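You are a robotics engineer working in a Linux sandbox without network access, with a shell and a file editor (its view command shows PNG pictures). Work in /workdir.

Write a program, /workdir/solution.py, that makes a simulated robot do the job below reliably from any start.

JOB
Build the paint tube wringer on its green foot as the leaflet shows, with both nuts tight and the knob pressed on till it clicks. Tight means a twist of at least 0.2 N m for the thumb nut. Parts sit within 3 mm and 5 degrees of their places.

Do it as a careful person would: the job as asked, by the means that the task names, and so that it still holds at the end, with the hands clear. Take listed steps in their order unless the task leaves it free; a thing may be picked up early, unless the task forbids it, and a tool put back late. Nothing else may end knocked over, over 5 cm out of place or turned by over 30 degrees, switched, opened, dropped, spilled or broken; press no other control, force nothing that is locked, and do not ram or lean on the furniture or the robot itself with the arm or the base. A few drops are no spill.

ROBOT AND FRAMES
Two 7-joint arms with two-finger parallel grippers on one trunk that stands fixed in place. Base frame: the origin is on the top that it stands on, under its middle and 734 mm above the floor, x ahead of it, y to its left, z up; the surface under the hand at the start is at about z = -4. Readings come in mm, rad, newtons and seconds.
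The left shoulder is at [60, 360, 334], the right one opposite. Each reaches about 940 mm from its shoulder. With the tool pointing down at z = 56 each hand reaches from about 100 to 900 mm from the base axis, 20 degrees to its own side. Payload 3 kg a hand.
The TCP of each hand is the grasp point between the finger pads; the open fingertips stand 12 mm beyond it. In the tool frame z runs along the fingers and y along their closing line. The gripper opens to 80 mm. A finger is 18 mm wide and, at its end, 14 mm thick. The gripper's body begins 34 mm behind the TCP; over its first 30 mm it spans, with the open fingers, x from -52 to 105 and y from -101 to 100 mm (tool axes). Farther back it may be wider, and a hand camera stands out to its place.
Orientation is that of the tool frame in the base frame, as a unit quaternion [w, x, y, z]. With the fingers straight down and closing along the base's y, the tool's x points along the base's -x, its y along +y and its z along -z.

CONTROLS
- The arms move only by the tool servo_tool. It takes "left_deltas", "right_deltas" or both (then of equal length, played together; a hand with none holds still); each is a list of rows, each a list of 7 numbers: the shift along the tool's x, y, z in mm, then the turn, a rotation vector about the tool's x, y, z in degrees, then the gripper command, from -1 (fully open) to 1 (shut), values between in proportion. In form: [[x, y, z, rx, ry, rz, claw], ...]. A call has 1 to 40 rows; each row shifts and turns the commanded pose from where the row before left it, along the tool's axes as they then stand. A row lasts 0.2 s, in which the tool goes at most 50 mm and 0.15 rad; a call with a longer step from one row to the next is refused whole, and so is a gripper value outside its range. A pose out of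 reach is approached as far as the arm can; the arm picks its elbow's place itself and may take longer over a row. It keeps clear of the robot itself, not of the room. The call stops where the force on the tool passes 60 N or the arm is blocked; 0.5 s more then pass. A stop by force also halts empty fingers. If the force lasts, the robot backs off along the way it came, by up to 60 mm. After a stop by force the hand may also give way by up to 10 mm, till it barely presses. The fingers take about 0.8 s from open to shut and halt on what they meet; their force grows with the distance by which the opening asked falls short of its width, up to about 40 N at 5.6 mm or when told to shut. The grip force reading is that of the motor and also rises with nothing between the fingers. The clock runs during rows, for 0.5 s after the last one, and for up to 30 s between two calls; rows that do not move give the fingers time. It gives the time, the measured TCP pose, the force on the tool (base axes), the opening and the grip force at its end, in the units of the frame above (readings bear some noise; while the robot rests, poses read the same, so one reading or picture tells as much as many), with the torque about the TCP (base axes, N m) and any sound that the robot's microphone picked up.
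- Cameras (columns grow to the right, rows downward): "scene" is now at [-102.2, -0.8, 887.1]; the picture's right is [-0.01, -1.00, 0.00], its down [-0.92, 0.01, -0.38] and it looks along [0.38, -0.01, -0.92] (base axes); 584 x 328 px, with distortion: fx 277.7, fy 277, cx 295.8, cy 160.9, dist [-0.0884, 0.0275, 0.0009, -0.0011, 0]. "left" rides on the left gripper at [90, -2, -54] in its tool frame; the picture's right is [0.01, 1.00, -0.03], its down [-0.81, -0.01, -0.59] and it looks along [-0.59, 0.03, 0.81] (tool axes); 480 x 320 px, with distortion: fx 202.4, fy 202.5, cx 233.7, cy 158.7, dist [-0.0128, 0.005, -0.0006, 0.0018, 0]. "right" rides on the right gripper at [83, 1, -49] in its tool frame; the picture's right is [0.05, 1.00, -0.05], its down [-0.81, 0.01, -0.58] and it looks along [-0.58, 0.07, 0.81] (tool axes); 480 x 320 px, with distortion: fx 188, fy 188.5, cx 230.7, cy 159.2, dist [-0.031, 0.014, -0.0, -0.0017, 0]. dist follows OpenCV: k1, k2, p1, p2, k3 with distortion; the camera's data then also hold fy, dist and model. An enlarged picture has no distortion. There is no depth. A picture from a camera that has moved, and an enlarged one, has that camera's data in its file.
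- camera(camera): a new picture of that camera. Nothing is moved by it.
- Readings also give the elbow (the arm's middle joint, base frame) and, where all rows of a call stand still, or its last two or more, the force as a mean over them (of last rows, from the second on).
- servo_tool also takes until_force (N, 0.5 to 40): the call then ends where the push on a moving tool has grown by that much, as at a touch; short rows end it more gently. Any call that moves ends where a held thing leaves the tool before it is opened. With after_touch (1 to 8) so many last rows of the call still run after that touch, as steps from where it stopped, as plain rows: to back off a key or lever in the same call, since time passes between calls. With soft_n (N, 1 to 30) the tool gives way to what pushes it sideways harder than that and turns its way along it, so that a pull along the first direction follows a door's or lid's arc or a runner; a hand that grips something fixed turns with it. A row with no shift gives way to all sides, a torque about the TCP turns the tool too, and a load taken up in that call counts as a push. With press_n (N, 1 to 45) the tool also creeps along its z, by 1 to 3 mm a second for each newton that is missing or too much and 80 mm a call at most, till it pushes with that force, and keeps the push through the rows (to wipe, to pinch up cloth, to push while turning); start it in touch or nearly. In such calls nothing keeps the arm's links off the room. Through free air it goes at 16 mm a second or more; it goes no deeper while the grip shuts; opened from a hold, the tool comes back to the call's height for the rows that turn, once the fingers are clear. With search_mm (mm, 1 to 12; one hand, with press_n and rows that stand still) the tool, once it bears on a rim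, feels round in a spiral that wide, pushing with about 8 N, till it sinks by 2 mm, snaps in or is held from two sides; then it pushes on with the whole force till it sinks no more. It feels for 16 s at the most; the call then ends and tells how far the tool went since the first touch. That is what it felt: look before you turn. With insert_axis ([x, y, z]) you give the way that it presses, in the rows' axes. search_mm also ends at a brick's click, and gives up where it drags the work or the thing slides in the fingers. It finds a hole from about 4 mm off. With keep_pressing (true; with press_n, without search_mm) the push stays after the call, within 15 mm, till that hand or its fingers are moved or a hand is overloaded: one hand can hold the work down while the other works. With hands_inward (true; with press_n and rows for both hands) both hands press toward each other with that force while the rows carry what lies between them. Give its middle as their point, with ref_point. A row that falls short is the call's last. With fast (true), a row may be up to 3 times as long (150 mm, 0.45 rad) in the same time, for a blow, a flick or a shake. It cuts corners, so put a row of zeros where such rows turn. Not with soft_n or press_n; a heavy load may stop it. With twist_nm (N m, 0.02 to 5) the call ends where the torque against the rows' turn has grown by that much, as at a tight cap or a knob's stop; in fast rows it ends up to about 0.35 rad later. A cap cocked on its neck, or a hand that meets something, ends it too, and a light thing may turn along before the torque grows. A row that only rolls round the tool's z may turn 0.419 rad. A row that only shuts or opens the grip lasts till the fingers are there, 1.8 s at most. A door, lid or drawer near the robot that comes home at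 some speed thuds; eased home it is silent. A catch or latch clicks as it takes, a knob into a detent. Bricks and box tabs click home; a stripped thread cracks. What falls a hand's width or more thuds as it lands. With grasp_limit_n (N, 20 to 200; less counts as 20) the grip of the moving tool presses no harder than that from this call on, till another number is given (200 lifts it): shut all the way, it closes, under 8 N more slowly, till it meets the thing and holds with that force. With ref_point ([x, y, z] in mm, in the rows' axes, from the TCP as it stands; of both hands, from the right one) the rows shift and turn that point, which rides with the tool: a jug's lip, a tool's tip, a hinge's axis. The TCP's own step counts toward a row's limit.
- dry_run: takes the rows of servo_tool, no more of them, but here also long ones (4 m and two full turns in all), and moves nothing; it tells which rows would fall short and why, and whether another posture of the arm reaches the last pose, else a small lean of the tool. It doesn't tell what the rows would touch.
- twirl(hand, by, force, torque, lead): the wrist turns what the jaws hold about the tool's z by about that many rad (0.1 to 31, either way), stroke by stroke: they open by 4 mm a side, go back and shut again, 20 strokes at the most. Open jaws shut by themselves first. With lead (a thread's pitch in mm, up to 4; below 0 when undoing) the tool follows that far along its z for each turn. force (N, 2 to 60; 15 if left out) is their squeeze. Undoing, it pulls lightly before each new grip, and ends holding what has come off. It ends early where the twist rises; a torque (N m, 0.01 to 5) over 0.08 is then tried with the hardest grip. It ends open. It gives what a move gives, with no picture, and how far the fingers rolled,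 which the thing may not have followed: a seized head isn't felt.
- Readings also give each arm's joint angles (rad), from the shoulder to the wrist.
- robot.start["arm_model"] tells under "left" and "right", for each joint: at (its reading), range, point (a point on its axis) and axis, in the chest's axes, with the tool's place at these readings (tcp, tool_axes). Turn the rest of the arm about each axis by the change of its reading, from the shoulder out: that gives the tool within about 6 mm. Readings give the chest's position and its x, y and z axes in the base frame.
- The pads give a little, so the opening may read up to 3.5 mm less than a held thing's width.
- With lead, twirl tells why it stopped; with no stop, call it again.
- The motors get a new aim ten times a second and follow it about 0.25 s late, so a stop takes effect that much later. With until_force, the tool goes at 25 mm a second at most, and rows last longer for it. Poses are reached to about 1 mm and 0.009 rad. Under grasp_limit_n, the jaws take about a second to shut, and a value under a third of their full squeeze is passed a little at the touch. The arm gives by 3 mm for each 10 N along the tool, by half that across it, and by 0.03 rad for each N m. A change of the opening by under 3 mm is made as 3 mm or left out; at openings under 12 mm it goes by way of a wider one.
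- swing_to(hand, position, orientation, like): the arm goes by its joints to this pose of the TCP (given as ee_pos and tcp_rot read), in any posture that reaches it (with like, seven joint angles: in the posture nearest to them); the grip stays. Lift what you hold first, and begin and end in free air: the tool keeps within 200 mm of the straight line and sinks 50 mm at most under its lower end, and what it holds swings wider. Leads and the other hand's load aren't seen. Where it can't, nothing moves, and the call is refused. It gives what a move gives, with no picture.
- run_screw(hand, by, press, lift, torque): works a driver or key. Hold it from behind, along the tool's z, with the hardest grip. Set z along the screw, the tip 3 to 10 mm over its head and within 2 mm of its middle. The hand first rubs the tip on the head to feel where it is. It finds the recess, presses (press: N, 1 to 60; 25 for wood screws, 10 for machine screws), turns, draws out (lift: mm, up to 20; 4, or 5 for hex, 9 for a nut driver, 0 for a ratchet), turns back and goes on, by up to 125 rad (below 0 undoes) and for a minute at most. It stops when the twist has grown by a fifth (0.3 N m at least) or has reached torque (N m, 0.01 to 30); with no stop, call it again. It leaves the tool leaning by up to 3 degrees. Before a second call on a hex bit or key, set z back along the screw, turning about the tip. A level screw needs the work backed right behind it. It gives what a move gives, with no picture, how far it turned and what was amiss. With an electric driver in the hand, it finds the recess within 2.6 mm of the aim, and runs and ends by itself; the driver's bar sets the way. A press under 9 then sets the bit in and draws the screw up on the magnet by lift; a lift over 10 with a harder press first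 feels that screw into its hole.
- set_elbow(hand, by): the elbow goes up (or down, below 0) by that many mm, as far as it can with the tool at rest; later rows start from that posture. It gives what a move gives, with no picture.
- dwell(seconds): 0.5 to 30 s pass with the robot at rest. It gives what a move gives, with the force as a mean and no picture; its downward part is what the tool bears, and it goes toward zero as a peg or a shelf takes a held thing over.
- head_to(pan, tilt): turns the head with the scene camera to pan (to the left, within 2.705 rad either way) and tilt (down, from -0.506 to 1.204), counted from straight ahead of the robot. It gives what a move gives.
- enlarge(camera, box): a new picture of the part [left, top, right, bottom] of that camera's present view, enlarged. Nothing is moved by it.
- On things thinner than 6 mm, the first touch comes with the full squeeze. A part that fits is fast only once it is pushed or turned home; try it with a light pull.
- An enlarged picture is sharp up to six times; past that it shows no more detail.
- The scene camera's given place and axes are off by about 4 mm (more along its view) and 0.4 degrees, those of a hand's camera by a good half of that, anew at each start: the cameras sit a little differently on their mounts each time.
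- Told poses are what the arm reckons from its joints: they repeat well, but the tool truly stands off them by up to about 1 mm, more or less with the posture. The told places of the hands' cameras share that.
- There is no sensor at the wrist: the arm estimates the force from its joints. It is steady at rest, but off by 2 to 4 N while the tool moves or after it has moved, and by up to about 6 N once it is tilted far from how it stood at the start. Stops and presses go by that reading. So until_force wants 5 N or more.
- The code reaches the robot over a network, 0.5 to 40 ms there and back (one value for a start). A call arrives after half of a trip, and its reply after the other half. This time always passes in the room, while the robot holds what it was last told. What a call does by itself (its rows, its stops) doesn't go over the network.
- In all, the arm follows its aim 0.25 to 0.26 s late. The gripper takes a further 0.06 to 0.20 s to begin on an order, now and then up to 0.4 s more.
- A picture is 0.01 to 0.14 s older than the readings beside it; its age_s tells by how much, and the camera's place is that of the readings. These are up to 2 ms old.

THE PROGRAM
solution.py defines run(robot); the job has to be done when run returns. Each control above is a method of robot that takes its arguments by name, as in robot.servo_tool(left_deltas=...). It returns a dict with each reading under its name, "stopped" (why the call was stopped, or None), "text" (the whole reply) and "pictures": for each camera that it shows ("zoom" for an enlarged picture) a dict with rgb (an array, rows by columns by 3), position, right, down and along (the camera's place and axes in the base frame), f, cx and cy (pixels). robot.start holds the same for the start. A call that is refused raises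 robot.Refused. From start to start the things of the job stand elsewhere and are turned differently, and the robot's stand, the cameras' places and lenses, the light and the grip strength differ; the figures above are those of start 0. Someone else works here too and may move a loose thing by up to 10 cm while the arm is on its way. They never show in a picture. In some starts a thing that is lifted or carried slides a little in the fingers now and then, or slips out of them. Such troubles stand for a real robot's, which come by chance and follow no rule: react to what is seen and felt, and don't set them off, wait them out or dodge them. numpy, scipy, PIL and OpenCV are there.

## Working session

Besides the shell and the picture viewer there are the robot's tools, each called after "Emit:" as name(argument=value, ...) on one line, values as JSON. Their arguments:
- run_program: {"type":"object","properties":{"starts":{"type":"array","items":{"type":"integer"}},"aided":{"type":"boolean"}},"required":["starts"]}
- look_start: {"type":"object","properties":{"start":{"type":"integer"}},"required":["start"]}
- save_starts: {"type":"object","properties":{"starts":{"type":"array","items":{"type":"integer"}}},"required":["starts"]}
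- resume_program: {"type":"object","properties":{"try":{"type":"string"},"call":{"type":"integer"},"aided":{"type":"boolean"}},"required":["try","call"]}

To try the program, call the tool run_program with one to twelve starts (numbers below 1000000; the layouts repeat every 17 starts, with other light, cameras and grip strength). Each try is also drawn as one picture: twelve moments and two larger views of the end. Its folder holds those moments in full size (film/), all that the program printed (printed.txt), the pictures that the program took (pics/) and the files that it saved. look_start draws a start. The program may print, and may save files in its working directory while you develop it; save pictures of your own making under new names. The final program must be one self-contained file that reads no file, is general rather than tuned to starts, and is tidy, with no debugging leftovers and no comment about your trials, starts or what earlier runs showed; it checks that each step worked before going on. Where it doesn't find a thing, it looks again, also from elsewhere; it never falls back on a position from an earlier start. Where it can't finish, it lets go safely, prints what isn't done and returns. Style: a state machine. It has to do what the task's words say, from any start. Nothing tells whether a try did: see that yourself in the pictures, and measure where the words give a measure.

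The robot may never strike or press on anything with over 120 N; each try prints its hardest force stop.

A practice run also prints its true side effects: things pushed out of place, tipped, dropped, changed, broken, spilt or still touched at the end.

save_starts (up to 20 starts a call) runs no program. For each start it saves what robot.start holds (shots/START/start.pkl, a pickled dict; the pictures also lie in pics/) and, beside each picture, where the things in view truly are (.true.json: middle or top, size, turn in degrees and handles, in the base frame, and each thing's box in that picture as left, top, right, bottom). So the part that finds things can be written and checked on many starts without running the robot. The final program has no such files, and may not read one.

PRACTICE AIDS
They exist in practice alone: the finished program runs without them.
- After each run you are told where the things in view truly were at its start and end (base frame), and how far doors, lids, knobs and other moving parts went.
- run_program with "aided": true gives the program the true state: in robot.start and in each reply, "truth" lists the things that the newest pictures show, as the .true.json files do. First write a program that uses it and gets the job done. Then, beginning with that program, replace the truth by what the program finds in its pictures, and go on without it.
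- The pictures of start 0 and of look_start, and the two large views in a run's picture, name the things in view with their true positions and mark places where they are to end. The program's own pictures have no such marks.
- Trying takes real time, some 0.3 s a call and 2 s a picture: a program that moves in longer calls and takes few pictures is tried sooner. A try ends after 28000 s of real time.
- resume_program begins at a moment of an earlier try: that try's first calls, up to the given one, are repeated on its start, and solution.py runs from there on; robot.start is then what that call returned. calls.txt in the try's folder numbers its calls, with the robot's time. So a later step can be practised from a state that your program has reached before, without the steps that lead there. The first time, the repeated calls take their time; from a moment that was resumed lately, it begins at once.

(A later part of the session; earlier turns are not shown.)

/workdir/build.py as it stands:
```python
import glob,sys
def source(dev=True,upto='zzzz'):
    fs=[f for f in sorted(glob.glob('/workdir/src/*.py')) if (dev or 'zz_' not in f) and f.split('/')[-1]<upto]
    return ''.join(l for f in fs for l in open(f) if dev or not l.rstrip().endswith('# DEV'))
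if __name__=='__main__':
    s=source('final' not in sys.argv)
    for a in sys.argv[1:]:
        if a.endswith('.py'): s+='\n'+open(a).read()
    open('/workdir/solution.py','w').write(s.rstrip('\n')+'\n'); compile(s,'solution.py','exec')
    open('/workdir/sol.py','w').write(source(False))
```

```bash
cd /workdir; cp -r src src_057; python3 build.py final; python3 - < lint.py | cut -c1-400; sed -n 1,445p solution.py
```

```text
attrs stored only {'weight'}
undefined set()
long [] lines 2417
['                print(f"Hitch: {hitch}.")', '        print("The wringer is built.")', '        print("Not done:", ", ".join(seat.name for seat in self.room.open_seats()) or "parking the arms")']
"""Builds the paint tube wringer on its green foot.

The parts are found by colour, measured by fitting edge models to enlarged pictures, and moved along
paths that are checked against a model of the scene. A state machine takes them in the leaflet's order.
Lengths are in mm and angles in rad; a pose is a 4 x 4 matrix in the base frame unless said otherwise.
"""
import contextlib
import copy
import functools
import itertools
import math
import re
from dataclasses import dataclass

import cv2
import numpy as np
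from scipy import ndimage
from scipy.sparse.csgraph import dijkstra
from scipy.spatial.transform import Rotation

HANDS = ("left", "right")
X, Y, Z = np.eye(3)
DEG = math.pi / 180


# ---------------------------------------------------------------------------------------- geometry

def shift(x=0.0, y=0.0, z=0.0):
    pose = np.eye(4)
    pose[:3, 3] = x, y, z
    return pose


def turn(vector):
    pose = np.eye(4)
    pose[:3, :3] = cv2.Rodrigues(np.asarray(vector, float))[0]
    return pose


def frame(axes, origin=(0, 0, 0)):
    """The pose with these axes as its columns, made exactly orthogonal."""
    u, _, vt = np.linalg.svd(np.asarray(axes, float))
    pose = shift(*origin)
    pose[:3, :3] = u @ vt
    return pose


def inverse(pose):
    result = np.eye(4)
    result[:3, :3] = pose[:3, :3].T
    result[:3, 3] = -pose[:3, :3].T @ pose[:3, 3]
    return result


def apply(pose, points):
    return np.asarray(points, float) @ pose[:3, :3].T + pose[:3, 3]


def unit(vectors):
    return vectors / (np.linalg.norm(vectors, axis=-1, keepdims=True) + 1e-12)


def turn_between(a, b):
    """The rotation vector, in base axes, that turns pose a as pose b is turned."""
    return Rotation.from_matrix(b[:3, :3] @ a[:3, :3].T).as_rotvec()


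def nudged(pose, step=(0, 0, 0), rotation=(0, 0, 0)):
    """The pose shifted, and turned about its own origin, both in base axes."""
    result = turn(rotation) @ pose
    result[:3, 3] = pose[:3, 3] + step
    return result


def distance(a, b):
    return float(np.linalg.norm(a[:3, 3] - b[:3, 3]))


def angle_between(a, b):
    return float(np.linalg.norm(turn_between(a, b)))


class Solid:
    """A box or, if round, a cylinder about its z, given by its middle's pose and its half sizes."""

    def __init__(self, pose, half, is_round=False, berth=0.0):
        self.pose, self.half, self.is_round, self.berth = pose, np.asarray(half, float), is_round, berth

    def moved(self, pose):
        return Solid(pose @ self.pose, self.half, self.is_round)

    def local(self, points):
        return (points - self.pose[:3, 3]) @ self.pose[:3, :3]

    def gap(self, points):
        """Signed distance of the points from the surface, less the berth that it has to be given."""
        p = np.abs(self.local(points))
        if self.is_round:
            q = np.stack([np.hypot(p[..., 0], p[..., 1]), p[..., 2]], -1) - self.half[1:]
        else:
            q = p - self.half
        return np.linalg.norm(np.maximum(q, 0), axis=-1) + np.minimum(q.max(-1), 0) - self.berth

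    def corners(self):
        return apply(self.pose, self.half * list(itertools.product((-1, 1), repeat=3)))

    def skin(self, spacing):
        """Points all over the surface."""
        ticks = [np.linspace(-1, 1, math.ceil(2 * half / spacing) + 1) for half in self.half]
        grid = np.stack(np.meshgrid(*ticks), -1).reshape(-1, 3)
        grid = grid[np.abs(grid).max(1) == 1]
        if self.is_round:
            grid[:, :2] = unit(grid[:, :2]) * np.abs(grid[:, :2]).max(1, keepdims=True)
        return apply(self.pose, grid * self.half)

    def hides(self, eye, points, grow):
        """Which of the points the solid, grown by that much, hides from the eye."""
        half = np.maximum(self.half + grow, 1e-3)
        start = self.local(eye)
        ray = self.local(points) - start + 1e-9
        low, high = (-half - start) / ray, (half - start) / ray
        enter, leave = np.minimum(low, high), np.maximum(low, high)
        if self.is_round:
            a, b = (ray[:, :2] ** 2).sum(1), ray[:, :2] @ start[:2]
            root = np.sqrt(np.maximum(b * b - a * (start[:2] @ start[:2] - half[0] ** 2), 0))
            enter[:, 0], leave[:, 0] = (-b - root) / a, (-b + root) / a
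        return np.maximum(enter.max(1), 0) < np.minimum(leave.min(1), 1)


class Ball(Solid):
    def __init__(self, x, y, z, radius):
        super().__init__(shift(x, y, z), [radius] * 3)

    def gap(self, points):
        return np.linalg.norm(points - self.pose[:3, 3], axis=-1) - self.half[0]

    def hides(self, eye, points, grow):
        ray = points - eye
        share = np.clip(ray @ (self.pose[:3, 3] - eye) / (ray * ray).sum(1), 0, 1)
        return self.gap(eye + share[:, None] * ray) < grow


def box(low, high, berth=0.0):
    low, high = np.asarray(low, float), np.asarray(high, float)
    return Solid(shift(*(low + high) / 2), np.abs(high - low) / 2, False, berth)


def rod(x, y, radius, bottom, top, berth=0.0):
    return Solid(shift(x, y, (bottom + top) / 2), (radius, radius, abs(top - bottom) / 2), True, berth)


def gaps(points, solids, radii=0.0, far=40.0):
    """For each row of points, or of balls with these radii, the least gap to the solids, up to `far`."""
    flat = points.reshape(-1, 3)
    reach = float(far + np.max(radii))
    found = np.full(len(flat), reach)
    low, high = flat.min(0), flat.max(0)
    for solid in solids:
        middle, extent = solid.pose[:3, 3], np.abs(solid.pose[:3, :3]) @ solid.half + reach + solid.berth
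        if (middle + extent > low).all() and (middle - extent < high).all():
            near = np.flatnonzero(np.abs(flat[:, 2] - middle[2]) < extent[2])
            near = near[(np.abs(flat[near, :2] - middle[:2]) < extent[:2]).all(1)]
            found[near] = np.minimum(found[near], solid.gap(flat[near]))
    return np.minimum((found.reshape(points.shape[:-1]) - radii).min(-1), far)


def in_sight(eye, points, solids, grow=0.5):
    """Which of the points none of the solids hides from the eye."""
    return ~np.any([np.zeros(len(points), bool)] + [solid.hides(eye, points, grow) for solid in solids], axis=0)


class Shape:
    """A rigid thing in its own frame: its solids, and points along the edges that show in a picture."""

    def __init__(self, solids, spacing, clarity=1.0):
        self.solids, self.spacing = solids, spacing
        self.clarity = clarity              # under 1 where flutes or a shine blur the edges
        self.edges = np.zeros((0, 9))       # point, tangent, the side from which alone it shows or zeros
        self.flanks = np.zeros((0, 5))      # point on an axis along z, radius, growth of the radius
        self.bores = np.zeros((0, 4))       # holes along z to see through: x, y, radius, half their length

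    def steps(self, length, least=2):
        count = max(least, round(length / self.spacing))
        return (np.arange(count) + 0.5) / count

    def line(self, *corners):
        for a, b in zip(np.array(corners, float), np.array(corners[1:], float)):
            t = self.steps(np.linalg.norm(b - a))[:, None]
            self.edges = np.vstack([self.edges, np.hstack([a + t * (b - a), unit(b - a) + 0 * t, 0 * t * a])])

    def rectangle(self, x0, x1, y0, y1, z):
        self.line((x0, y0, z), (x1, y0, z), (x1, y1, z), (x0, y1, z), (x0, y0, z))

    def arc(self, middle, radius, u=X, v=Y, start=0.0, end=2 * math.pi, seen_from=(0, 0, 0)):
        angle = start + (end - start) * self.steps(radius * (end - start), round(2.5 * (end - start)))[:, None]
        points = middle + radius * (np.cos(angle) * u + np.sin(angle) * v)
        tangents = np.cos(angle) * v - np.sin(angle) * u
        self.edges = np.vstack([self.edges, np.hstack([points, tangents, 0 * points + seen_from])])

    def bore(self, x, y, radius, half):
        self.bores = np.vstack([self.bores, (x, y, radius, half)])
        for z in (-half, half):
            self.arc((x, y, z), radius)

    def lathe(self, x, y, *profile, weight=1.0):
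        """The outline of a turned surface, from (z, radius) pairs."""
        for (z0, r0), (z1, r1) in zip(profile, profile[1:]):
            rows = [(x, y, z0 + t * (z1 - z0), r0 + t * (r1 - r0), (r1 - r0) / (z1 - z0))
                    for t in self.steps(weight * abs(z1 - z0))]
            self.flanks = np.vstack([self.flanks, rows])

    def scaled(self, factor):
        result = Shape([Solid(nudged(s.pose, (factor - 1) * s.pose[:3, 3]), factor * s.half, s.is_round)
                        for s in self.solids], self.spacing, self.clarity)
        result.edges = self.edges * ([factor] * 3 + [1] * 6)
        result.flanks = self.flanks * ([factor] * 4 + [1])
        result.bores = self.bores * factor
        return result

    def at(self, pose):
        return [solid.moved(pose) for solid in self.solids]

    def outline(self, eye):
        """Points and tangents of the edges that show from the eye, all in the shape's frame."""
        middle, radius, growth = self.flanks[:, :3], self.flanks[:, 3], self.flanks[:, 4]
        sight = eye - middle
        cosine = (radius + growth * sight[:, 2]) / (np.hypot(sight[:, 0], sight[:, 1]) + 1e-9)
        rows = [self.edges[((eye - self.edges[:, :3]) * self.edges[:, 6:]).sum(1) >= 0, :6]]
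        for side in (-1, 1):
            angle = np.arctan2(sight[:, 1], sight[:, 0]) + side * np.arccos(np.clip(cosine, -1, 1))
            out = np.stack([np.cos(angle), np.sin(angle), 0 * angle], -1)
            flank = np.hstack([middle + radius[:, None] * out, unit(Z + growth[:, None] * out)])
            rows.append(flank[np.abs(cosine) < 1])
        rows = np.vstack(rows)
        points, sight = rows[:, :3], eye - rows[:, :3]
        shown = in_sight(eye, points, self.solids, -0.2)
        for x, y, radius, half in self.bores:
            ends = [points + sight * (z - points[:, 2:]) / (sight[:, 2:] + 1e-9) for z in (-half, half)]
            shown |= np.all([np.hypot(end[:, 0] - x, end[:, 1] - y) < radius + 0.01 for end in ends], axis=0)
        return points[shown], rows[shown, 3:]


# ---------------------------------------------------------------------------------------- the kit
# Sizes are those of a kit of scale 1; the scale of the kit at hand is measured.
# The foot's frame lies on its top face, with x away from the label.

POST_X, POST_Y, POST_RADIUS, POST_TOP, STUD_TOP = 15.0, 51.5, 4.0, 88.0, 104.0
FOOT_HALF = (57.0, 64.5, 6.0)
HOLE_RADIUS, GROOVE_RADIUS, SHAFT_RADIUS = 4.6, 5.4, 5.0


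def foot_shape():
    x, y, z = FOOT_HALF
    shape = Shape([box((-x, -y, -2 * z), (x, y, 0))], 3.0)
    shape.rectangle(-x, x, -y, y, -0.3)
    shape.rectangle(-x, x, -y, y, -2 * z)
    shape.rectangle(-52, -36, -35, 35, 0.7)
    for ahead, left in itertools.product((-1, 1), repeat=2):
        shape.arc((ahead * 46, left * 53.5, 3), 4.1)
        x, y = ahead * POST_X, left * POST_Y
        shape.solids.append(rod(x, y, POST_RADIUS, 0, POST_TOP - 2))
        shape.lathe(x, y, (8, POST_RADIUS), (POST_TOP - 2, POST_RADIUS))
        if ahead == left:
            shape.lathe(x, y, (POST_TOP - 2, POST_RADIUS), (POST_TOP, 2.5))
            shape.arc((x, y, POST_TOP), 2.5)
        else:
            shape.solids.append(rod(x, y, 3, POST_TOP - 3, STUD_TOP - 1.5))
            shape.lathe(x, y, (POST_TOP, 3), (STUD_TOP - 1.5, 3), (STUD_TOP, 2))
            shape.arc((x, y, STUD_TOP), 2)
    return shape


def block_shape(z, groove_above, groove_below):
    x, y, r = 22.85, 6.85, GROOVE_RADIUS
    shape = Shape([box((-x, -y, -z), (-r, y, z)), box((r, -y, -z), (x, y, z)),
                   box((-x, -y, r * groove_below - z), (x, y, z - r * groove_above))], 2.0)
    for side, grooved in ((1, groove_above), (-1, groove_below)):
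        shape.bore(side * POST_X, 0, HOLE_RADIUS, z)
        for start, end in ((-x, -r), (r, x)) if grooved else ((-x, x),):
            shape.rectangle(start, end, -y, y, side * z)
        for face in (-1, 1):
            shape.line((side * x, face * y, -z), (side * x, face * y, z))
            if grooved:
                shape.arc((0, face * y, side * z), r, X, -side * Z, 0, math.pi)
    return shape


def plate_shape():
    shape = Shape([box((-23.85, -61.85, -3.85), (23.85, 61.85, 3.85))], 3.0)
    for z in (-3.85, 3.85):
        shape.rectangle(-23.85, 23.85, -61.85, 61.85, z)
        for x, y in itertools.product((-POST_X, POST_X), (-POST_Y, POST_Y)):
            shape.arc((x, y, z), HOLE_RADIUS)
    return shape


def roller_shape(rim, *ends):
    """Each end is the shaft's length and the chamfers that it may have.

    The body's flanks count for less, as each flute looks like one.
    """
    shape = Shape([rod(0, 0, 13.7, -42.5, 42.5), rod(0, 0, rim, -43.5, 43.5)], 2.5, clarity=0.75)
    shape.lathe(0, 0, (-42.5, 14.25), (42.5, 14.25), weight=0.7)
    for side, (tip, *cuts) in zip((-1, 1), ends):
        shape.solids.append(rod(0, 0, SHAFT_RADIUS, 0, side * (tip - min(cuts))))
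        shape.lathe(0, 0, (side * 43.5, SHAFT_RADIUS), (side * (tip - max(cuts)), SHAFT_RADIUS), weight=1.5)
        for z, radius in [(43.5, rim), (43.5, SHAFT_RADIUS)] + [(tip, SHAFT_RADIUS - cut) for cut in cuts]:
            shape.arc((0, 0, side * z), radius)
        shape.arc((0, 0, side * 42.5), 13.75, seen_from=-side * Z)
    return shape


def nut_shape():
    shape = Shape([rod(0, 0, 13.05, -3, 7), rod(0, 0, 7.0, -7, 0)], 2.0)
    for z in (-3, 7):
        shape.line(*[(13.5 * math.cos(a), 13.5 * math.sin(a), z) for a in np.arange(15, 376, 30) * DEG])
    for z in (-7, 7):
        shape.arc((0, 0, z), 3.35)
    for z, a in itertools.product((-7, -3), np.arange(8) * 45 * DEG):
        shape.arc((0, 0, z), 7.0, X, Y, a - 22.5 * DEG, a + 22.5 * DEG, seen_from=(math.cos(a), math.sin(a), 0))
    return shape


def knob_shape():
    shape = Shape([rod(0, 0, 19.3, -15, 5), rod(0, 0, 11.65, 0, 15)], 2.0, clarity=0.75)
    shape.lathe(0, 0, (-13.5, 20.65), (5.1, 20.65), (9, 11.65), (15, 11.65))
    for z, radius in ((15, 11.65), (15, 5.0), (9, 11.65), (5.1, 20.4), (-14.7, 19.3)):
        shape.arc((0, 0, z), radius)
    return shape


def leaflet_shape():
    """The sheet with its ruled panels; x runs up the sheet from the middle of its lower edge."""
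    shape = Shape([box((0, -210, -60), (298, 210, 0))], 9.0)
    shape.rectangle(0, 298, -210, 210, 0)
    for x in (4, 91, 178.5, 266.5):
        shape.line((x, -201.5, 0), (x, 201.5, 0))
    for y, start, end in ((201.5, 4, 266), (100.7, 4, 266), (0, 91, 266), (-50.4, 4, 91), (-100.7, 91, 266),
                          (-201.5, 4, 266)):
        shape.line((start, y, 0), (end, y, 0))
    return shape


def pads_shape(width):
    """The finger pads, in the tool frame."""
    shape = Shape([], 0.8)
    for side in (-1, 1):
        for line in (((8.76, 9.28, -5.2), (8.76, 9.28, 7)), ((7.8, 8.31, -5.91), (-7.8, 8.31, -5.91)),
                     ((-8.76, 8, -5.91), (-8.76, -0.2, -5.91), (-3, -0.2, -5.91)), ((7, 0.5, 10.64), (7, 7, 10.64))):
            shape.line(*[(x, side * (width / 2 + y), z) for x, y, z in line])
    return shape


def finger_solids(width):
    """The fingers, in the tool frame."""
    pieces = ((8.8, 0, 14, -6, 11.7), (10, 8, 21, -16, -6), (10.5, 12, 26, -34, -16))
    return [box((-x, side * (width / 2 + inner), back), (x, side * (width / 2 + outer), front))
            for side in (-1, 1) for x, inner, outer, back, front in pieces]


def gripper_solids(camera):
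    """The gripper's body, its side box and cable, the wrist, and the camera on its stalk, in the tool frame."""
    return [box((-21, -102, -60), (21, 102, -34)), box((-26, -102, -105), (26, 102, -60)),
            box((-52, -16, -80), (-20, 16, -44)), box((-15, -98, -130), (15, 98, -105)), rod(0, 0, 47, -170, -105),
            Solid(shift(55, 0, -84) @ turn(-25 * DEG * Y), (38, 9, 8)),
            box((-16, -16, -34), (16, 16, -1)).moved(camera)]


@dataclass(eq=False)
class Kind:
    """A kind of part."""
    name: str
    colour: str
    shape: Shape
    half: tuple                 # half sizes of the body that is gripped
    symmetries: list            # turns that leave it looking and working the same
    ups: tuple                  # its own directions that may point up at rest, the usual one first
    is_round: bool = False
    grip_z: float = 0.0         # where along its own z the pads take it
    grip_depth: float = 99.0    # the middle of the pads stays within this of its top
    overhang: float = 0.0       # the fingers go this much deeper where it lies high over the table
    levels: tuple = (0, 9)      # heights over the table at which it is looked for, the usual one first


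def turns(count, flips=False):
    about_z = [turn(Z * 2 * math.pi * k / count) for k in range(count)]
    return about_z + [pose @ turn(X * math.pi) for pose in about_z if flips]


LEAFLET = leaflet_shape()
FOOT = Kind("foot", "green", foot_shape(), FOOT_HALF, turns(1), (Z,))
SADDLE = Kind("brass saddle", "brass", block_shape(14.85, True, False), (23, 7, 15), turns(2), (Z, Y, -Z, X),
              grip_depth=4)
SPACER = Kind("spacer block", "black", block_shape(14.85, True, True), (23, 7, 15), turns(2, True), (Z, Y, X),
              grip_depth=4)
TOP_BLOCK = Kind("top block", "red", block_shape(9.85, False, True), (23, 7, 10), turns(2), (Z, Y, -Z, X),
                 grip_depth=6)
DRIVE_ROLLER = Kind("drive roller", "blue", roller_shape(12.8, (60, 0), (84, 1.5)), (13.7, 13.7, 43), turns(24), (X,),
                    True, grip_depth=11.7, levels=(8, 0))
TOP_ROLLER = Kind("top roller", "steel", roller_shape(12.4, (60, 0, 1.1), (60, 0, 1.1)), (13.7, 13.7, 43),
                  turns(24, True), (X,), True, grip_depth=11.7, levels=(8, 0))
PLATE = Kind("bridge plate", "green", plate_shape(), (24, 62, 4), turns(2, True), (Z,), overhang=4.5,
             levels=(18, 8, 0))
NUT = Kind("thumb nut", "brass", nut_shape(), (13.2, 13.2, 7), turns(12), (Z, X, -Z), True)
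KNOB = Kind("knob", "black", knob_shape(), (20.3, 20.3, 15), turns(24), (X, Z, -Z), True, grip_z=-5, levels=(9, 0))


@dataclass(eq=False)
class Seat:
    """Where a part belongs, in the foot's frame."""
    name: str
    kind: Kind
    pose: np.ndarray
    travel: float               # from where the part first meets the posts or the shaft
    may_slide: float = 0.0      # the posts guide it well enough to be let go this far above its place
    way: tuple = (0, 0, 1)      # the side from which it comes


def leaflet_seats():
    """The seats in the order of the leaflet's steps."""
    sides = (("right", -1), ("left", 1))
    to_right = turn(X * math.pi / 2)

    def blocks(kind, bottom):
        return [Seat(f"{name} {kind.name}", kind, shift(0, side * POST_Y, bottom + kind.half[2]),
                     STUD_TOP - bottom, POST_TOP - bottom - 15) for name, side in sides]

    def roller(kind, height):
        return Seat(kind.name, kind, shift(z=height) @ to_right, STUD_TOP - height + SHAFT_RADIUS)

    nuts = [Seat(f"{name} {NUT.name}", NUT, shift(-side * POST_X, side * POST_Y, 95), STUD_TOP - POST_TOP)
            for name, side in sides]
    return [*blocks(SADDLE, 0), roller(DRIVE_ROLLER, 30), *blocks(SPACER, 30), roller(TOP_ROLLER, 60),
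            *blocks(TOP_BLOCK, 60), Seat(PLATE.name, PLATE, shift(z=84), STUD_TOP - 80), *nuts,
            Seat(KNOB.name, KNOB, shift(0, -80.3, 30) @ inverse(to_right), 20, way=(0, -1, 0))]


SEATS = leaflet_seats()

# ---------------------------------------------------------------------------------------- edge fitting

class View:
    """A picture without distortion, its camera's pose, and the solids known to stand before it."""

    def __init__(self, picture, pose):
```

```bash
cd /workdir; python3 build.py final; cp solution.py final_057.py; python3 - < lint.py | cut -c1-300; grep -n -i -E "DEV|trial|start [0-9]|run [0-9]|debug|TODO|open\(|pickle|truth" solution.py | head; grep -n "#" solution.py | cut -c1-170 | sed -n 20,140p
```

```text
attrs stored only {'weight'}
undefined set()
long [] lines 2417
['                print(f"Hitch: {hitch}.")', '        print("The wringer is built.")', '        print("Not done:", ", ".join(seat.name for seat in self.room.open_seats()) or "parking the arms")']
637:# ---------------------------------------------------------------------------------------- the arms
742:# ---------------------------------------------------------------------------------------- the robot
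745:LIGHT_GRIP, FULL_GRIP = 20, 200     # limits of the squeeze, N
746:THREAD_PITCH, NUT_TORQUE, LEAST_TORQUE = 1.0, 0.35, 0.25    # mm, N m, N m
799:        self.handicap = 0.0     # the cost of working with this hand if its camera sees badly
800:        self.barred = []        # postures that the arm would not take
801:        self.clicked = False    # a click has been heard
909:# ---------------------------------------------------------------------------------------- the scene
918:        self.support = 0.0          # how well the pictures bear it out
919:        self.way = None             # if it is stuck on the posts or the shaft, the way that it comes off
920:        self.failed_grasps = []     # hand and pose
921:        self.may_wait = False       # it is known that it can still be picked when its turn comes
961:        self.decoys = []            # what the head took for a part, but a hand did not
1052:# ---------------------------------------------------------------------------------------- finding things
1054:LEAST_SUPPORT = 0.48    # for a thing where it is expected
1055:FAIR_SUPPORT = 0.6      # for a new thing
1056:GOOD_SUPPORT = 0.75     # past this, no other pose is tried
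1057:PARTS_WITHIN = 570.0    # of the foot
1313:# ---------------------------------------------------------------------------------------- planning
1315:JAW_PLAY = 10.0     # by this the open jaws are wider than the part
1316:PAD_MIDDLE = 2.85   # beyond the TCP
1317:HOVER = 22.0        # a part is lined up this far from the posts or the shaft
1318:TWIRL_HEIGHT = 11.0  # of the TCP over a seated nut's middle: the pads reach the nut all the way down its thread
1320:FARTHEST_LOOK = 320  # of a hand's camera
1321:REARMOST = -150.0   # no hand goes farther back, as the room behind the robot is never seen
1322:AMPLE = 24.0        # the gap that a swinging arm keeps
1324:GRAZING_LEAN = -18 * DEG    # past this, the hand's camera hardly sees the top of what it holds
1707:# ---------------------------------------------------------------------------------------- the job
1709:MOST_HITCHES = 24       # for one part
1710:EASY = 8.0              # a plan that costs less than this needs no detour
1711:MOST_SHIFTS = 6         # of parts to free spots, for one part
1712:ROLLER_CLEAR = 17.0     # a block this far over its place is clear of the roller under it
1713:DITHER = (0.0, 0.0, 1.3, -1.3)      # sideways, for each try at a seat with the same grip
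1733:        self.seat = None            # where the thing is to go; None while it is only being put aside
1734:        self.onward = None          # plans the way there
1735:        self.reach = None           # the straight approach at hand
1736:        self.target = None          # the thing's pose at the end of it
1737:        self.grip = None            # the thing's pose in the tool frame, while it is held
1738:        self.first_view = None      # of the thing, from the start of the approach
1739:        self.is_fast = False        # the nut's twist has been felt, or the knob's click heard
1741:        self.way_back = None        # where the tool is in the open again, while it is close to things
1742:        self.last_seen = None       # where a missing thing was
1743:        self.failed = None          # the state in which the latest hitch came
1756:    # ---- states that find the kit
1861:    # ---- states that fetch a part
1996:    # ---- states that fit a part
2121:    # ---- states that end the job or deal with a hitch
2156:    # ---- planning steps
2201:    # ---- seeing steps
2310:    # ---- moving steps
```

Emit:
run_program(starts=[510,511,512,513,514,515,516,517,518,519,520,521])

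```text
start 510: the program ran to its end; ended at 856 s after 438 calls; force stops 0; side effects: none; picture: runs/058_start510/film.png
truly, at the start (base frame, mm): brass saddle middle [399.0, -136.0, 11.0], turned -42.0 degrees; brass saddle middle [80.0, 152.0, 11.0], turned 47.0 degrees; spacer block middle [303.0, 283.0, 11.0], turned 25.0 degrees; spacer block middle [251.0, -183.0, 11.0], turned -107.0 degrees; top block middle [287.0, 101.0, 6.0], turned 166.0 degrees; top block middle [422.0, -2.0, 6.0], turned 58.0 degrees; drive roller middle [386.0, 268.0, 17.0], turned 153.0 degrees; top roller middle [449.0, 251.0, 17.0], turned -27.0 degrees; bridge plate middle [432.0, -255.0, 18.0], turned -89.0 degrees; thumb nut middle [127.0, -212.0, 3.0], turned -162.0 degrees; thumb nut middle [270.0, -281.0, 3.0], turned -48.0 degrees; winding knob middle [401.0, -366.0, 24.0], turned 29.0 degrees; leaflet middle [616.0, 30.0, 129.0], turned -91.0 degrees; roller board middle [419.0, 266.0, 2.0], turned -117.0 degrees; bridge board middle [402.0, -292.0, 5.0], turned -89.0 degrees
truly, at the end (base frame, mm): brass saddle middle [338.0, -38.0, 22.0], turned 85.0 degrees; spacer block middle [339.0, -38.0, 50.0], turned 85.0 degrees; top block middle [339.0, -38.0, 74.0], turned -95.0 degrees; drive roller middle [342.0, 0.0, 36.0], turned 175.0 degrees; top roller middle [344.0, 11.0, 64.0], turned 175.0 degrees; bridge plate middle [344.0, 11.0, 87.0], turned 85.0 degrees; thumb nut middle [353.0, -39.0, 98.0], turned -25.0 degrees; thumb nut middle [333.0, 61.0, 98.0], turned -166.0 degrees; winding knob middle [336.0, -65.0, 36.0], turned -5.0 degrees; steel cup middle [315.0, 528.0, 11.0], turned -86.0 degrees; steel cup middle [351.0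, 643.0, 11.0], turned -60.0 degrees
The wringer is built.

start 511: the program ran to its end; ended at 841 s after 467 calls; force stops 0; side effects: none; picture: runs/058_start511/film.png
truly, at the start (base frame, mm): brass saddle middle [236.0, 290.0, 14.0], turned 144.0 degrees; brass saddle middle [405.0, -61.0, 14.0], turned 96.0 degrees; spacer block middle [389.0, 49.0, 14.0], turned 150.0 degrees; spacer block middle [221.0, -177.0, 14.0], turned -134.0 degrees; top block middle [219.0, 72.0, 9.0], turned -74.0 degrees; top block middle [138.0, -149.0, 9.0], turned -63.0 degrees; drive roller middle [360.0, 169.0, 20.0], turned -155.0 degrees; top roller middle [407.0, 205.0, 20.0], turned 25.0 degrees; bridge plate middle [474.0, -306.0, 22.0], turned -137.0 degrees; thumb nut middle [215.0, -293.0, 6.0], turned 154.0 degrees; winding knob middle [428.0, -416.0, 28.0], turned -166.0 degrees; leaflet middle [595.0, -51.0, 125.0], turned -84.0 degrees; roller board middle [381.0, 193.0, 3.0], turned -65.0 degrees; bridge board middle [422.0, -352.0, 8.0], turned -85.0 degrees; head rail middle [357.0, 430.0, 4.0], turned 26.0 degrees
truly, at the end (base frame, mm): brass saddle middle [319.0, -135.0, 27.0], turned 96.0 degrees; spacer block middle [308.0, -26.0, 59.0], turned -84.0 degrees; spacer block middle [319.0, -135.0, 59.0], turned -84.0 degrees; top block middle [318.0, -135.0, 85.0], turned -84.0 degrees; drive roller middle [314.0, -92.0, 43.0], turned -174.0 degrees; top roller middle [313.0, -80.0, 74.0], turned -174.0 degrees; bridge plate middle [312.0, -80.0, 100.0], turned -84.0 degrees; thumb nut middle [335.0, -133.0, 112.0], turned 25.0 degrees; thumb nut middle [291.0, -27.0, 112.0], turned -177.0 degrees; winding knob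 middle [322.0, -165.0, 43.0], turned 6.0 degrees; clamp bar middle [354.0, 673.0, 12.0], turned -53.0 degrees; ledge middle [237.0, 661.0, 14.0], turned -84.0 degrees
The wringer is built.

start 512: the program ran to its end; ended at 350 s after 210 calls; force stops 0; side effects: none; picture: runs/058_start512/film.png
truly, at the start (base frame, mm): brass saddle middle [269.0, -284.0, 4.0], turned 151.0 degrees; brass saddle middle [180.0, -293.0, 4.0], turned -136.0 degrees; spacer block middle [389.0, -296.0, 4.0], turned 30.0 degrees; spacer block middle [380.0, -529.0, 4.0], turned 86.0 degrees; drive roller middle [318.0, -148.0, 11.0], turned 25.0 degrees; top roller middle [365.0, -113.0, 11.0], turned 25.0 degrees; bridge plate middle [320.0, -706.0, 11.0], turned -71.0 degrees; thumb nut middle [304.0, -353.0, -3.0], turned 107.0 degrees; thumb nut middle [448.0, -695.0, -3.0], turned 22.0 degrees; winding knob middle [321.0, -815.0, 17.0], turned 123.0 degrees; leaflet middle [592.0, -469.0, 118.0], turned -93.0 degrees; head rail middle [420.0, 43.0, -4.0], turned -29.0 degrees; roller board middle [340.0, -126.0, -4.0], turned -65.0 degrees; steel cup middle [277.0, 77.0, 4.0], turned -79.0 degrees
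truly, at the end (base frame, mm): brass saddle middle [269.0, -284.0, 4.0], turned 151.0 degrees; brass saddle middle [180.0, -293.0, 4.0], turned -136.0 degrees; spacer block middle [389.0, -296.0, 4.0], turned 30.0 degrees; spacer block middle [380.0, -529.0, 4.0], turned 86.0 degrees; top block middle [196.0, -456.0, -1.0], turned 131.0 degrees; top block middle [38.0, -749.0, -1.0], turned -100.0 degrees; drive roller middle [318.0, -148.0, 11.0], turned 25.0 degrees; top roller middle [365.0, -113.0, 11.0], turned 25.0 degrees; bridge plate middle [320.0, -706.0, 11.0], turned -71.0 degrees; thumb nut middle [304.0, -353.0, -3.0], turned 107.0 degrees; thumb nut middle [448.0, -695.0, -3.0], turned 22.0 degrees; winding knob middle [321.0, -815.0, 17.0], turned 123.0 degrees
Hitch: the green foot is not to be seen.
Hitch: the green foot is not to be seen.
Hitch: the green foot is not to be seen.
Hitch: the green foot is not to be seen.
Hitch: the green foot is not to be seen.
Hitch: the green foot is not to be seen.
Hitch: the green foot is not to be seen.
Hitch: the green foot is not to be seen.
Hitch: the green foot is not to be seen.
Hitch: the green foot is not to be seen.
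Hitch: the green foot is not to be seen.
Hitch: the green foot is not to be seen.
Hitch: the green foot is not to be seen.
Hitch: the green foot is not to be seen.
Hitch: the green foot is not to be seen.
Hitch: the green foot is not to be seen.
Hitch: the green foot is not to be seen.
Hitch: the green foot is not to be seen.
Hitch: the green foot is not to be seen.
Hitch: the green foot is not to be seen.
Hitch: the green foot is not to be seen.
Hitch: the green foot is not to be seen.
Hitch: the green foot is not to be seen.
Hitch: the green foot is not to be seen.
Hitch: the green foot is not to be seen.
Not done: right brass saddle, left brass saddle, drive roller, right spacer block, left spacer block, top roller, right top block, left top block, bridge plate, right thumb nut, left thumb nut, knob

start 513: the program ran to its end; ended at 1051 s after 537 calls; force stops 0; side effects: none; picture: runs/058_start513/film.png
truly, at the start (base frame, mm): brass saddle middle [276.0, -212.0, 10.0], turned 147.0 degrees; brass saddle middle [147.0, -75.0, 10.0], turned -119.0 degrees; spacer block middle [429.0, -281.0, 10.0], turned -110.0 degrees; spacer block middle [233.0, -603.0, 10.0], turned 74.0 degrees; top block middle [520.0, -482.0, 4.0], turned 13.0 degrees; top block middle [184.0, -32.0, 4.0], turned 106.0 degrees; drive roller middle [397.0, -143.0, 17.0], turned 37.0 degrees; top roller middle [455.0, -146.0, 17.0], turned 165.0 degrees; bridge plate middle [432.0, -499.0, 15.0], turned 98.0 degrees; thumb nut middle [533.0, -705.0, 1.0], turned 159.0 degrees; thumb nut middle [338.0, -460.0, 9.0], turned 98.0 degrees; winding knob middle [342.0, -594.0, 23.0], turned 160.0 degrees; leaflet middle [628.0, -259.0, 118.0], turned -85.0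 degrees; bridge board middle [370.0, -522.0, 2.0], turned -110.0 degrees; roller board middle [428.0, -139.0, 0.0], turned -105.0 degrees
truly, at the end (base frame, mm): brass saddle middle [341.0, -269.0, 22.0], turned 94.0 degrees; brass saddle middle [349.0, -378.0, 22.0], turned -86.0 degrees; spacer block middle [341.0, -269.0, 54.0], turned -86.0 degrees; spacer block middle [349.0, -378.0, 54.0], turned 94.0 degrees; top block middle [348.0, -378.0, 81.0], turned -86.0 degrees; top block middle [340.0, -268.0, 81.0], turned -86.0 degrees; drive roller middle [346.0, -335.0, 38.0], turned -176.0 degrees; top roller middle [345.0, -323.0, 70.0], turned -176.0 degrees; bridge plate middle [345.0, -323.0, 95.0], turned -86.0 degrees; thumb nut middle [364.0, -377.0, 107.0], turned 58.0 degrees; thumb nut middle [325.0, -270.0, 107.0], turned -5.0 degrees; winding knob middle [351.0, -408.0, 38.0], turned 4.0 degrees; easel base middle [292.0, 656.0, 11.0], turned -86.0 degrees
Hitch: the brass saddle needs another grasp.
Hitch: the brass saddle slipped out of the fingers.
Hitch: the top block is not where it was.
Hitch: the thumb nut slipped out of the fingers.
The wringer is built.

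start 514: the program ran to its end; ended at 935 s after 477 calls; force stops 0; side effects: none; picture: runs/058_start514/film.png
truly, at the start (base frame, mm): brass saddle middle [257.0, 127.0, 8.0], turned -128.0 degrees; brass saddle middle [194.0, -19.0, 8.0], turned 144.0 degrees; spacer block middle [493.0, 444.0, 8.0], turned -73.0 degrees; spacer block middle [470.0, 124.0, 8.0], turned 144.0 degrees; top block middle [526.0, 341.0, 3.0], turned 139.0 degrees; top block middle [363.0, 6.0, 3.0], turned 78.0 degrees; drive roller middle [380.0, 272.0, 15.0], turned -10.0 degrees; top roller middle [447.0, 272.0, 15.0], turned 170.0 degrees; bridge plate middle [413.0, -130.0, 14.0], turned -87.0 degrees; thumb nut middle [108.0, -210.0, 0.0], turned 143.0 degrees; thumb nut middle [302.0, -318.0, 0.0], turned 13.0 degrees; winding knob middle [405.0, -234.0, 21.0], turned -179.0 degrees; leaflet middle [637.0, 73.0, 120.0], turned -97.0 degrees; bridge board middle [406.0, -153.0, 1.0], turned -91.0 degrees; head rail middle [485.0, 599.0, -2.0], turned -34.0 degrees; roller board middle [415.0, 277.0, -2.0], turned -100.0 degrees
truly, at the end (base frame, mm): brass saddle middle [353.0, 146.0, 20.0], turned 83.0 degrees; brass saddle middle [340.0, 41.0, 20.0], turned -96.0 degrees; spacer block middle [353.0, 146.0, 51.0], turned -97.0 degrees; spacer block middle [340.0, 41.0, 51.0], turned 84.0 degrees; top block middle [340.0, 40.0, 77.0], turned 83.0 degrees; drive roller middle [345.0, 82.0, 35.0], turned -7.0 degrees; top roller middle [346.0, 93.0, 66.0], turned -7.0 degrees; bridge plate middle [346.0, 93.0, 91.0], turned -97.0 degrees; thumb nut middle [337.0, 148.0, 103.0], turned -35.0 degrees; thumb nut middle [356.0, 39.0,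 103.0], turned -79.0 degrees; winding knob middle [336.0, 11.0, 35.0], turned -7.0 degrees; steel cup middle [321.0, 664.0, 7.0], turned -111.0 degrees
Hitch: the spacer block slipped out of the fingers.
Hitch: the thumb nut is not where it was.
Hitch: no hand can get at the thumb nut.
The wringer is built.

start 515: the program ran to its end; ended at 860 s after 441 calls; force stops 0; side effects: none; picture: runs/058_start515/film.png
truly, at the start (base frame, mm): brass saddle middle [104.0, 215.0, 14.0], turned 115.0 degrees; brass saddle middle [193.0, 181.0, 14.0], turned -9.0 degrees; spacer block middle [167.0, -87.0, 14.0], turned 11.0 degrees; spacer block middle [300.0, 188.0, 14.0], turned -35.0 degrees; top block middle [413.0, -31.0, 9.0], turned -49.0 degrees; top block middle [498.0, -273.0, 9.0], turned -118.0 degrees; drive roller middle [300.0, 305.0, 21.0], turned -1.0 degrees; top roller middle [363.0, 332.0, 21.0], turned 3.0 degrees; bridge plate middle [347.0, -212.0, 21.0], turned 76.0 degrees; thumb nut middle [212.0, 50.0, 6.0], turned -1.0 degrees; thumb nut middle [99.0, -227.0, 6.0], turned 113.0 degrees; winding knob middle [324.0, -315.0, 27.0], turned 141.0 degrees; leaflet middle [574.0, 83.0, 136.0], turned -87.0 degrees; head rail middle [449.0, 599.0, 5.0], turned -28.0 degrees; steel cup middle [269.0, 584.0, 13.0], turned -129.0 degrees; roller board middle [331.0, 331.0, 5.0], turned -87.0 degrees
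truly, at the end (base frame, mm): drive roller middle [325.0, 40.0, 40.0], turned -180.0 degrees; top roller middle [325.0, 52.0, 69.0], turned -180.0 degrees; bridge plate middle [324.0, 51.0, 93.0], turned 90.0 degrees; thumb nut middle [339.0, 1.0, 103.0], turned -141.0 degrees; thumb nut middle [310.0, 101.0, 103.0], turned 82.0 degrees; winding knob middle [325.0, -27.0, 40.0], turned 0.0 degrees; steel cup middle [269.0, 584.0, 13.0], turned -129.0 degrees; steel cup middle [244.0, 678.0, 13.0], turned -131.0 degrees
The wringer is built.

start 516: the program ran to its end; ended at 893 s after 458 calls; force stops 0; side effects: none; picture: runs/058_start516/film.png
truly, at the start (base frame, mm): brass saddle middle [156.0, 205.0, 6.0], turned -63.0 degrees; brass saddle middle [254.0, 38.0, 6.0], turned -141.0 degrees; spacer block middle [226.0, -77.0, 6.0], turned -94.0 degrees; spacer block middle [471.0, -164.0, 6.0], turned -122.0 degrees; top block middle [262.0, 343.0, 1.0], turned -76.0 degrees; drive roller middle [368.0, 191.0, 12.0], turned -175.0 degrees; top roller middle [428.0, 207.0, 12.0], turned -175.0 degrees; bridge plate middle [389.0, -250.0, 12.0], turned -105.0 degrees; thumb nut middle [365.0, -457.0, -2.0], turned -16.0 degrees; thumb nut middle [139.0, -82.0, -2.0], turned -87.0 degrees; winding knob middle [336.0, -345.0, 19.0], turned -15.0 degrees; leaflet middle [614.0, -41.0, 127.0], turned -85.0 degrees; roller board middle [397.0, 204.0, -3.0], turned -85.0 degrees; bridge board middle [354.0, -277.0, 0.0], turned -105.0 degrees
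truly, at the end (base frame, mm): brass saddle middle [335.0, -114.0, 18.0], turned 95.0 degrees; spacer block middle [335.0, -115.0, 47.0], turned -85.0 degrees; top block middle [335.0, -115.0, 72.0], turned 95.0 degrees; drive roller middle [332.0, -75.0, 32.0], turned -175.0 degrees; top roller middle [331.0, -64.0, 61.0], turned 5.0 degrees; bridge plate middle [331.0, -64.0, 85.0], turned -85.0 degrees; thumb nut middle [350.0, -113.0, 96.0], turned -174.0 degrees; thumb nut middle [312.0, -15.0, 96.0], turned -110.0 degrees; winding knob middle [338.0, -143.0, 32.0], turned -175.0 degrees; head rail middle [355.0, 500.0, -3.0], turned 5.0 degrees
Hitch: the top block needs another grasp.
Hitch: the knob needs another grasp.
The wringer is built.

start 517: the program ran to its end; ended at 805 s after 450 calls; force stops 0; side effects: none; picture: runs/058_start517/film.png
truly, at the start (base frame, mm): brass saddle middle [405.0, -308.0, 10.0], turned -122.0 degrees; brass saddle middle [260.0, -405.0, 10.0], turned -78.0 degrees; spacer block middle [194.0, 43.0, 10.0], turned 35.0 degrees; spacer block middle [534.0, -469.0, 10.0], turned 168.0 degrees; top block middle [258.0, -102.0, 4.0], turned -123.0 degrees; drive roller middle [358.0, 33.0, 16.0], turned -172.0 degrees; top roller middle [414.0, 52.0, 16.0], turned -172.0 degrees; bridge plate middle [455.0, -451.0, 16.0], turned -80.0 degrees; thumb nut middle [198.0, -91.0, 1.0], turned 90.0 degrees; thumb nut middle [333.0, -341.0, 1.0], turned 112.0 degrees; winding knob middle [446.0, -567.0, 24.0], turned 10.0 degrees; leaflet middle [614.0, -153.0, 119.0], turned -87.0 degrees; bridge board middle [434.0, -493.0, 3.0], turned -80.0 degrees; roller board middle [385.0, 48.0, -1.0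], turned -82.0 degrees
truly, at the end (base frame, mm): brass saddle middle [343.0, -253.0, 23.0], turned -83.0 degrees; brass saddle middle [331.0, -143.0, 23.0], turned 96.0 degrees; spacer block middle [343.0, -253.0, 55.0], turned -83.0 degrees; spacer block middle [331.0, -143.0, 55.0], turned -84.0 degrees; top block middle [343.0, -254.0, 82.0], turned -84.0 degrees; drive roller middle [338.0, -210.0, 38.0], turned -174.0 degrees; top roller middle [337.0, -198.0, 71.0], turned -174.0 degrees; bridge plate middle [337.0, -199.0, 97.0], turned 96.0 degrees; thumb nut middle [359.0, -251.0, 109.0], turned 82.0 degrees; thumb nut middle [315.0, -145.0, 109.0], turned -138.0 degrees; winding knob middle [346.0, -284.0, 38.0], turned 6.0 degrees; clamp bar middle [352.0, 553.0, 9.0], turned -84.0 degrees; ledge middle [257.0, 543.0, 10.0], turned -84.0 degrees
The wringer is built.

start 518: the program ran to its end; ended at 837 s after 430 calls; force stops 0; side effects: none; picture: runs/058_start518/film.png
truly, at the start (base frame, mm): brass saddle middle [146.0, 22.0, 12.0], turned 86.0 degrees; brass saddle middle [110.0, 130.0, 12.0], turned 143.0 degrees; spacer block middle [468.0, 67.0, 12.0], turned -144.0 degrees; spacer block middle [231.0, -141.0, 12.0], turned -138.0 degrees; top block middle [425.0, -70.0, 7.0], turned -57.0 degrees; top block middle [161.0, -214.0, 7.0], turned 116.0 degrees; drive roller middle [296.0, 177.0, 18.0], turned 149.0 degrees; top roller middle [353.0, 157.0, 18.0], turned -31.0 degrees; bridge plate middle [340.0, -304.0, 19.0], turned 118.0 degrees; thumb nut middle [328.0, -122.0, 5.0], turned -97.0 degrees; thumb nut middle [519.0, -353.0, 5.0], turned 43.0 degrees; winding knob middle [333.0, -400.0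, 25.0], turned -157.0 degrees; leaflet middle [613.0, -17.0, 129.0], turned -94.0 degrees; bridge board middle [317.0, -336.0, 7.0], turned -74.0 degrees; roller board middle [327.0, 173.0, 3.0], turned -121.0 degrees
truly, at the end (base frame, mm): brass saddle middle [327.0, -47.0, 23.0], turned 86.0 degrees; spacer block middle [327.0, -47.0, 51.0], turned -94.0 degrees; top block middle [326.0, -47.0, 75.0], turned -94.0 degrees; drive roller middle [329.0, -9.0, 37.0], turned 176.0 degrees; top roller middle [330.0, 2.0, 65.0], turned -4.0 degrees; bridge plate middle [329.0, 2.0, 88.0], turned -94.0 degrees; thumb nut middle [341.0, -47.0, 98.0], turned 116.0 degrees; thumb nut middle [319.0, 50.0, 98.0], turned -107.0 degrees; winding knob middle [325.0, -73.0, 37.0], turned -4.0 degrees; steel cup middle [341.0, 536.0, 13.0], turned -147.0 degrees; steel cup middle [350.0, 611.0, 13.0], turned -150.0 degrees
The wringer is built.

start 519: the program ran to its end; ended at 1127 s after 587 calls; force stops 0; side effects: none; picture: runs/058_start519/film.png
truly, at the start (base frame, mm): brass saddle middle [223.0, 143.0, 8.0], turned 134.0 degrees; brass saddle middle [446.0, 106.0, 8.0], turned 174.0 degrees; spacer block middle [408.0, 178.0, 8.0], turned 101.0 degrees; spacer block middle [297.0, 285.0, 8.0], turned -180.0 degrees; top block middle [164.0, 64.0, 3.0], turned 3.0 degrees; top block middle [333.0, -213.0, 10.0], turned -66.0 degrees; drive roller middle [425.0, 314.0, 14.0], turned 5.0 degrees; top roller middle [489.0, 332.0, 14.0], turned 5.0 degrees; bridge plate middle [430.0, -152.0, 14.0], turned -145.0 degrees; thumb nut middle [281.0, -356.0, 0.0], turned -85.0 degrees; thumb nut middle [168.0, -127.0, 0.0], turned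 107.0 degrees; winding knob middle [362.0, -244.0, 21.0], turned 71.0 degrees; leaflet middle [635.0, 49.0, 122.0], turned -94.0 degrees; roller board middle [457.0, 329.0, -2.0], turned -85.0 degrees; head rail middle [526.0, 620.0, -2.0], turned 26.0 degrees; bridge board middle [374.0, -190.0, 1.0], turned -97.0 degrees
truly, at the end (base frame, mm): brass saddle middle [350.0, 27.0, 20.0], turned -95.0 degrees; spacer block middle [350.0, 27.0, 51.0], turned -95.0 degrees; drive roller middle [354.0, 68.0, 35.0], turned 175.0 degrees; top roller middle [355.0, 80.0, 66.0], turned 175.0 degrees; bridge plate middle [355.0, 80.0, 91.0], turned -95.0 degrees; thumb nut middle [344.0, 134.0, 102.0], turned 32.0 degrees; thumb nut middle [366.0, 26.0, 102.0], turned 20.0 degrees; winding knob middle [347.0, -2.0, 35.0], turned -5.0 degrees; steel cup middle [285.0, 632.0, 8.0], turned -67.0 degrees
Hitch: the brass saddle slipped out of the fingers.
Hitch: the brass saddle slipped out of the fingers.
Hitch: the top block has moved.
Hitch: the top block is not where it was.
Hitch: the bridge plate slipped out of the fingers.
The wringer is built.

start 520: the program ran to its end; ended at 877 s after 459 calls; force stops 0; side effects: none; picture: runs/058_start520/film.png
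truly, at the start (base frame, mm): brass saddle middle [441.0, 42.0, 10.0], turned 47.0 degrees; brass saddle middle [216.0, 57.0, 10.0], turned -147.0 degrees; spacer block middle [182.0, 11.0, 10.0], turned 121.0 degrees; spacer block middle [152.0, -112.0, 10.0], turned 60.0 degrees; top block middle [290.0, 302.0, 5.0], turned 38.0 degrees; top block middle [231.0, -55.0, 5.0], turned 108.0 degrees; drive roller middle [387.0, 178.0, 17.0], turned -173.0 degrees; top roller middle [443.0, 196.0, 17.0], turned 7.0 degrees; bridge plate middle [320.0, -301.0, 17.0], turned -52.0 degrees; thumb nut middle [264.0, -148.0, 2.0], turned 68.0 degrees; thumb nut middle [447.0, -24.0, 2.0], turned -26.0 degrees; winding knob middle [362.0, -402.0, 23.0], turned 61.0 degrees; leaflet middle [610.0, -22.0, 119.0], turned -89.0 degrees; roller board middle [414.0, 192.0, 1.0], turned -83.0 degrees; bridge board middle [319.0, -345.0, 4.0], turned -52.0 degrees
truly, at the end (base frame, mm): drive roller middle [323.0, -56.0, 36.0], turned -178.0 degrees; bridge plate middle [322.0, -45.0, 89.0], turned -88.0 degrees; thumb nut middle [306.0, 5.0, 99.0], turned -87.0 degrees; thumb nut middle [339.0, -95.0, 99.0], turned 130.0 degrees; winding knob middle [325.0, -124.0, 36.0], turned 2.0 degrees
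Hitch: the brass saddle slipped out of the fingers.
The wringer is built.

start 521: the program ran to its end; ended at 863 s after 459 calls; force stops 0; side effects: none; picture: runs/058_start521/film.png
truly, at the start (base frame, mm): brass saddle middle [179.0, -41.0, 9.0], turned 152.0 degrees; brass saddle middle [395.0, -99.0, 9.0], turned 96.0 degrees; spacer block middle [200.0, 240.0, 9.0], turned 0.0 degrees; spacer block middle [170.0, -216.0, 9.0], turned -30.0 degrees; top block middle [326.0, 319.0, 4.0], turned 103.0 degrees; drive roller middle [308.0, 140.0, 15.0], turned -165.0 degrees; top roller middle [364.0, 167.0, 15.0], turned -165.0 degrees; bridge plate middle [442.0, -290.0, 14.0], turned -112.0 degrees; thumb nut middle [455.0, 23.0, 1.0], turned -132.0 degrees; thumb nut middle [460.0, -45.0, 1.0], turned -144.0 degrees; winding knob middle [369.0, -384.0, 23.0], turned -22.0 degrees; leaflet middle [622.0, 14.0, 135.0], turned -87.0 degrees; bridge board middle [400.0, -313.0, 1.0], turned -112.0 degrees; roller board middle [333.0, 159.0, -2.0], turned -75.0 degrees
truly, at the end (base frame, mm): brass saddle middle [354.0, -77.0, 22.0], turned -85.0 degrees; brass saddle middle [345.0, 34.0, 22.0], turned -85.0 degrees; spacer block middle [353.0, -77.0, 54.0], turned -85.0 degrees; drive roller middle [350.0, -33.0, 38.0], turned -176.0 degrees; bridge plate middle [349.0, -22.0, 97.0], turned -85.0 degrees; thumb nut middle [328.0, 33.0, 108.0], turned 14.0 degrees; thumb nut middle [370.0, -76.0, 108.0], turned -53.0 degrees; winding knob middle [356.0, -108.0, 38.0], turned -176.0 degrees; head rail middle [375.0, 542.0, -1.0], turned 5.0 degrees
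The wringer is built.
```

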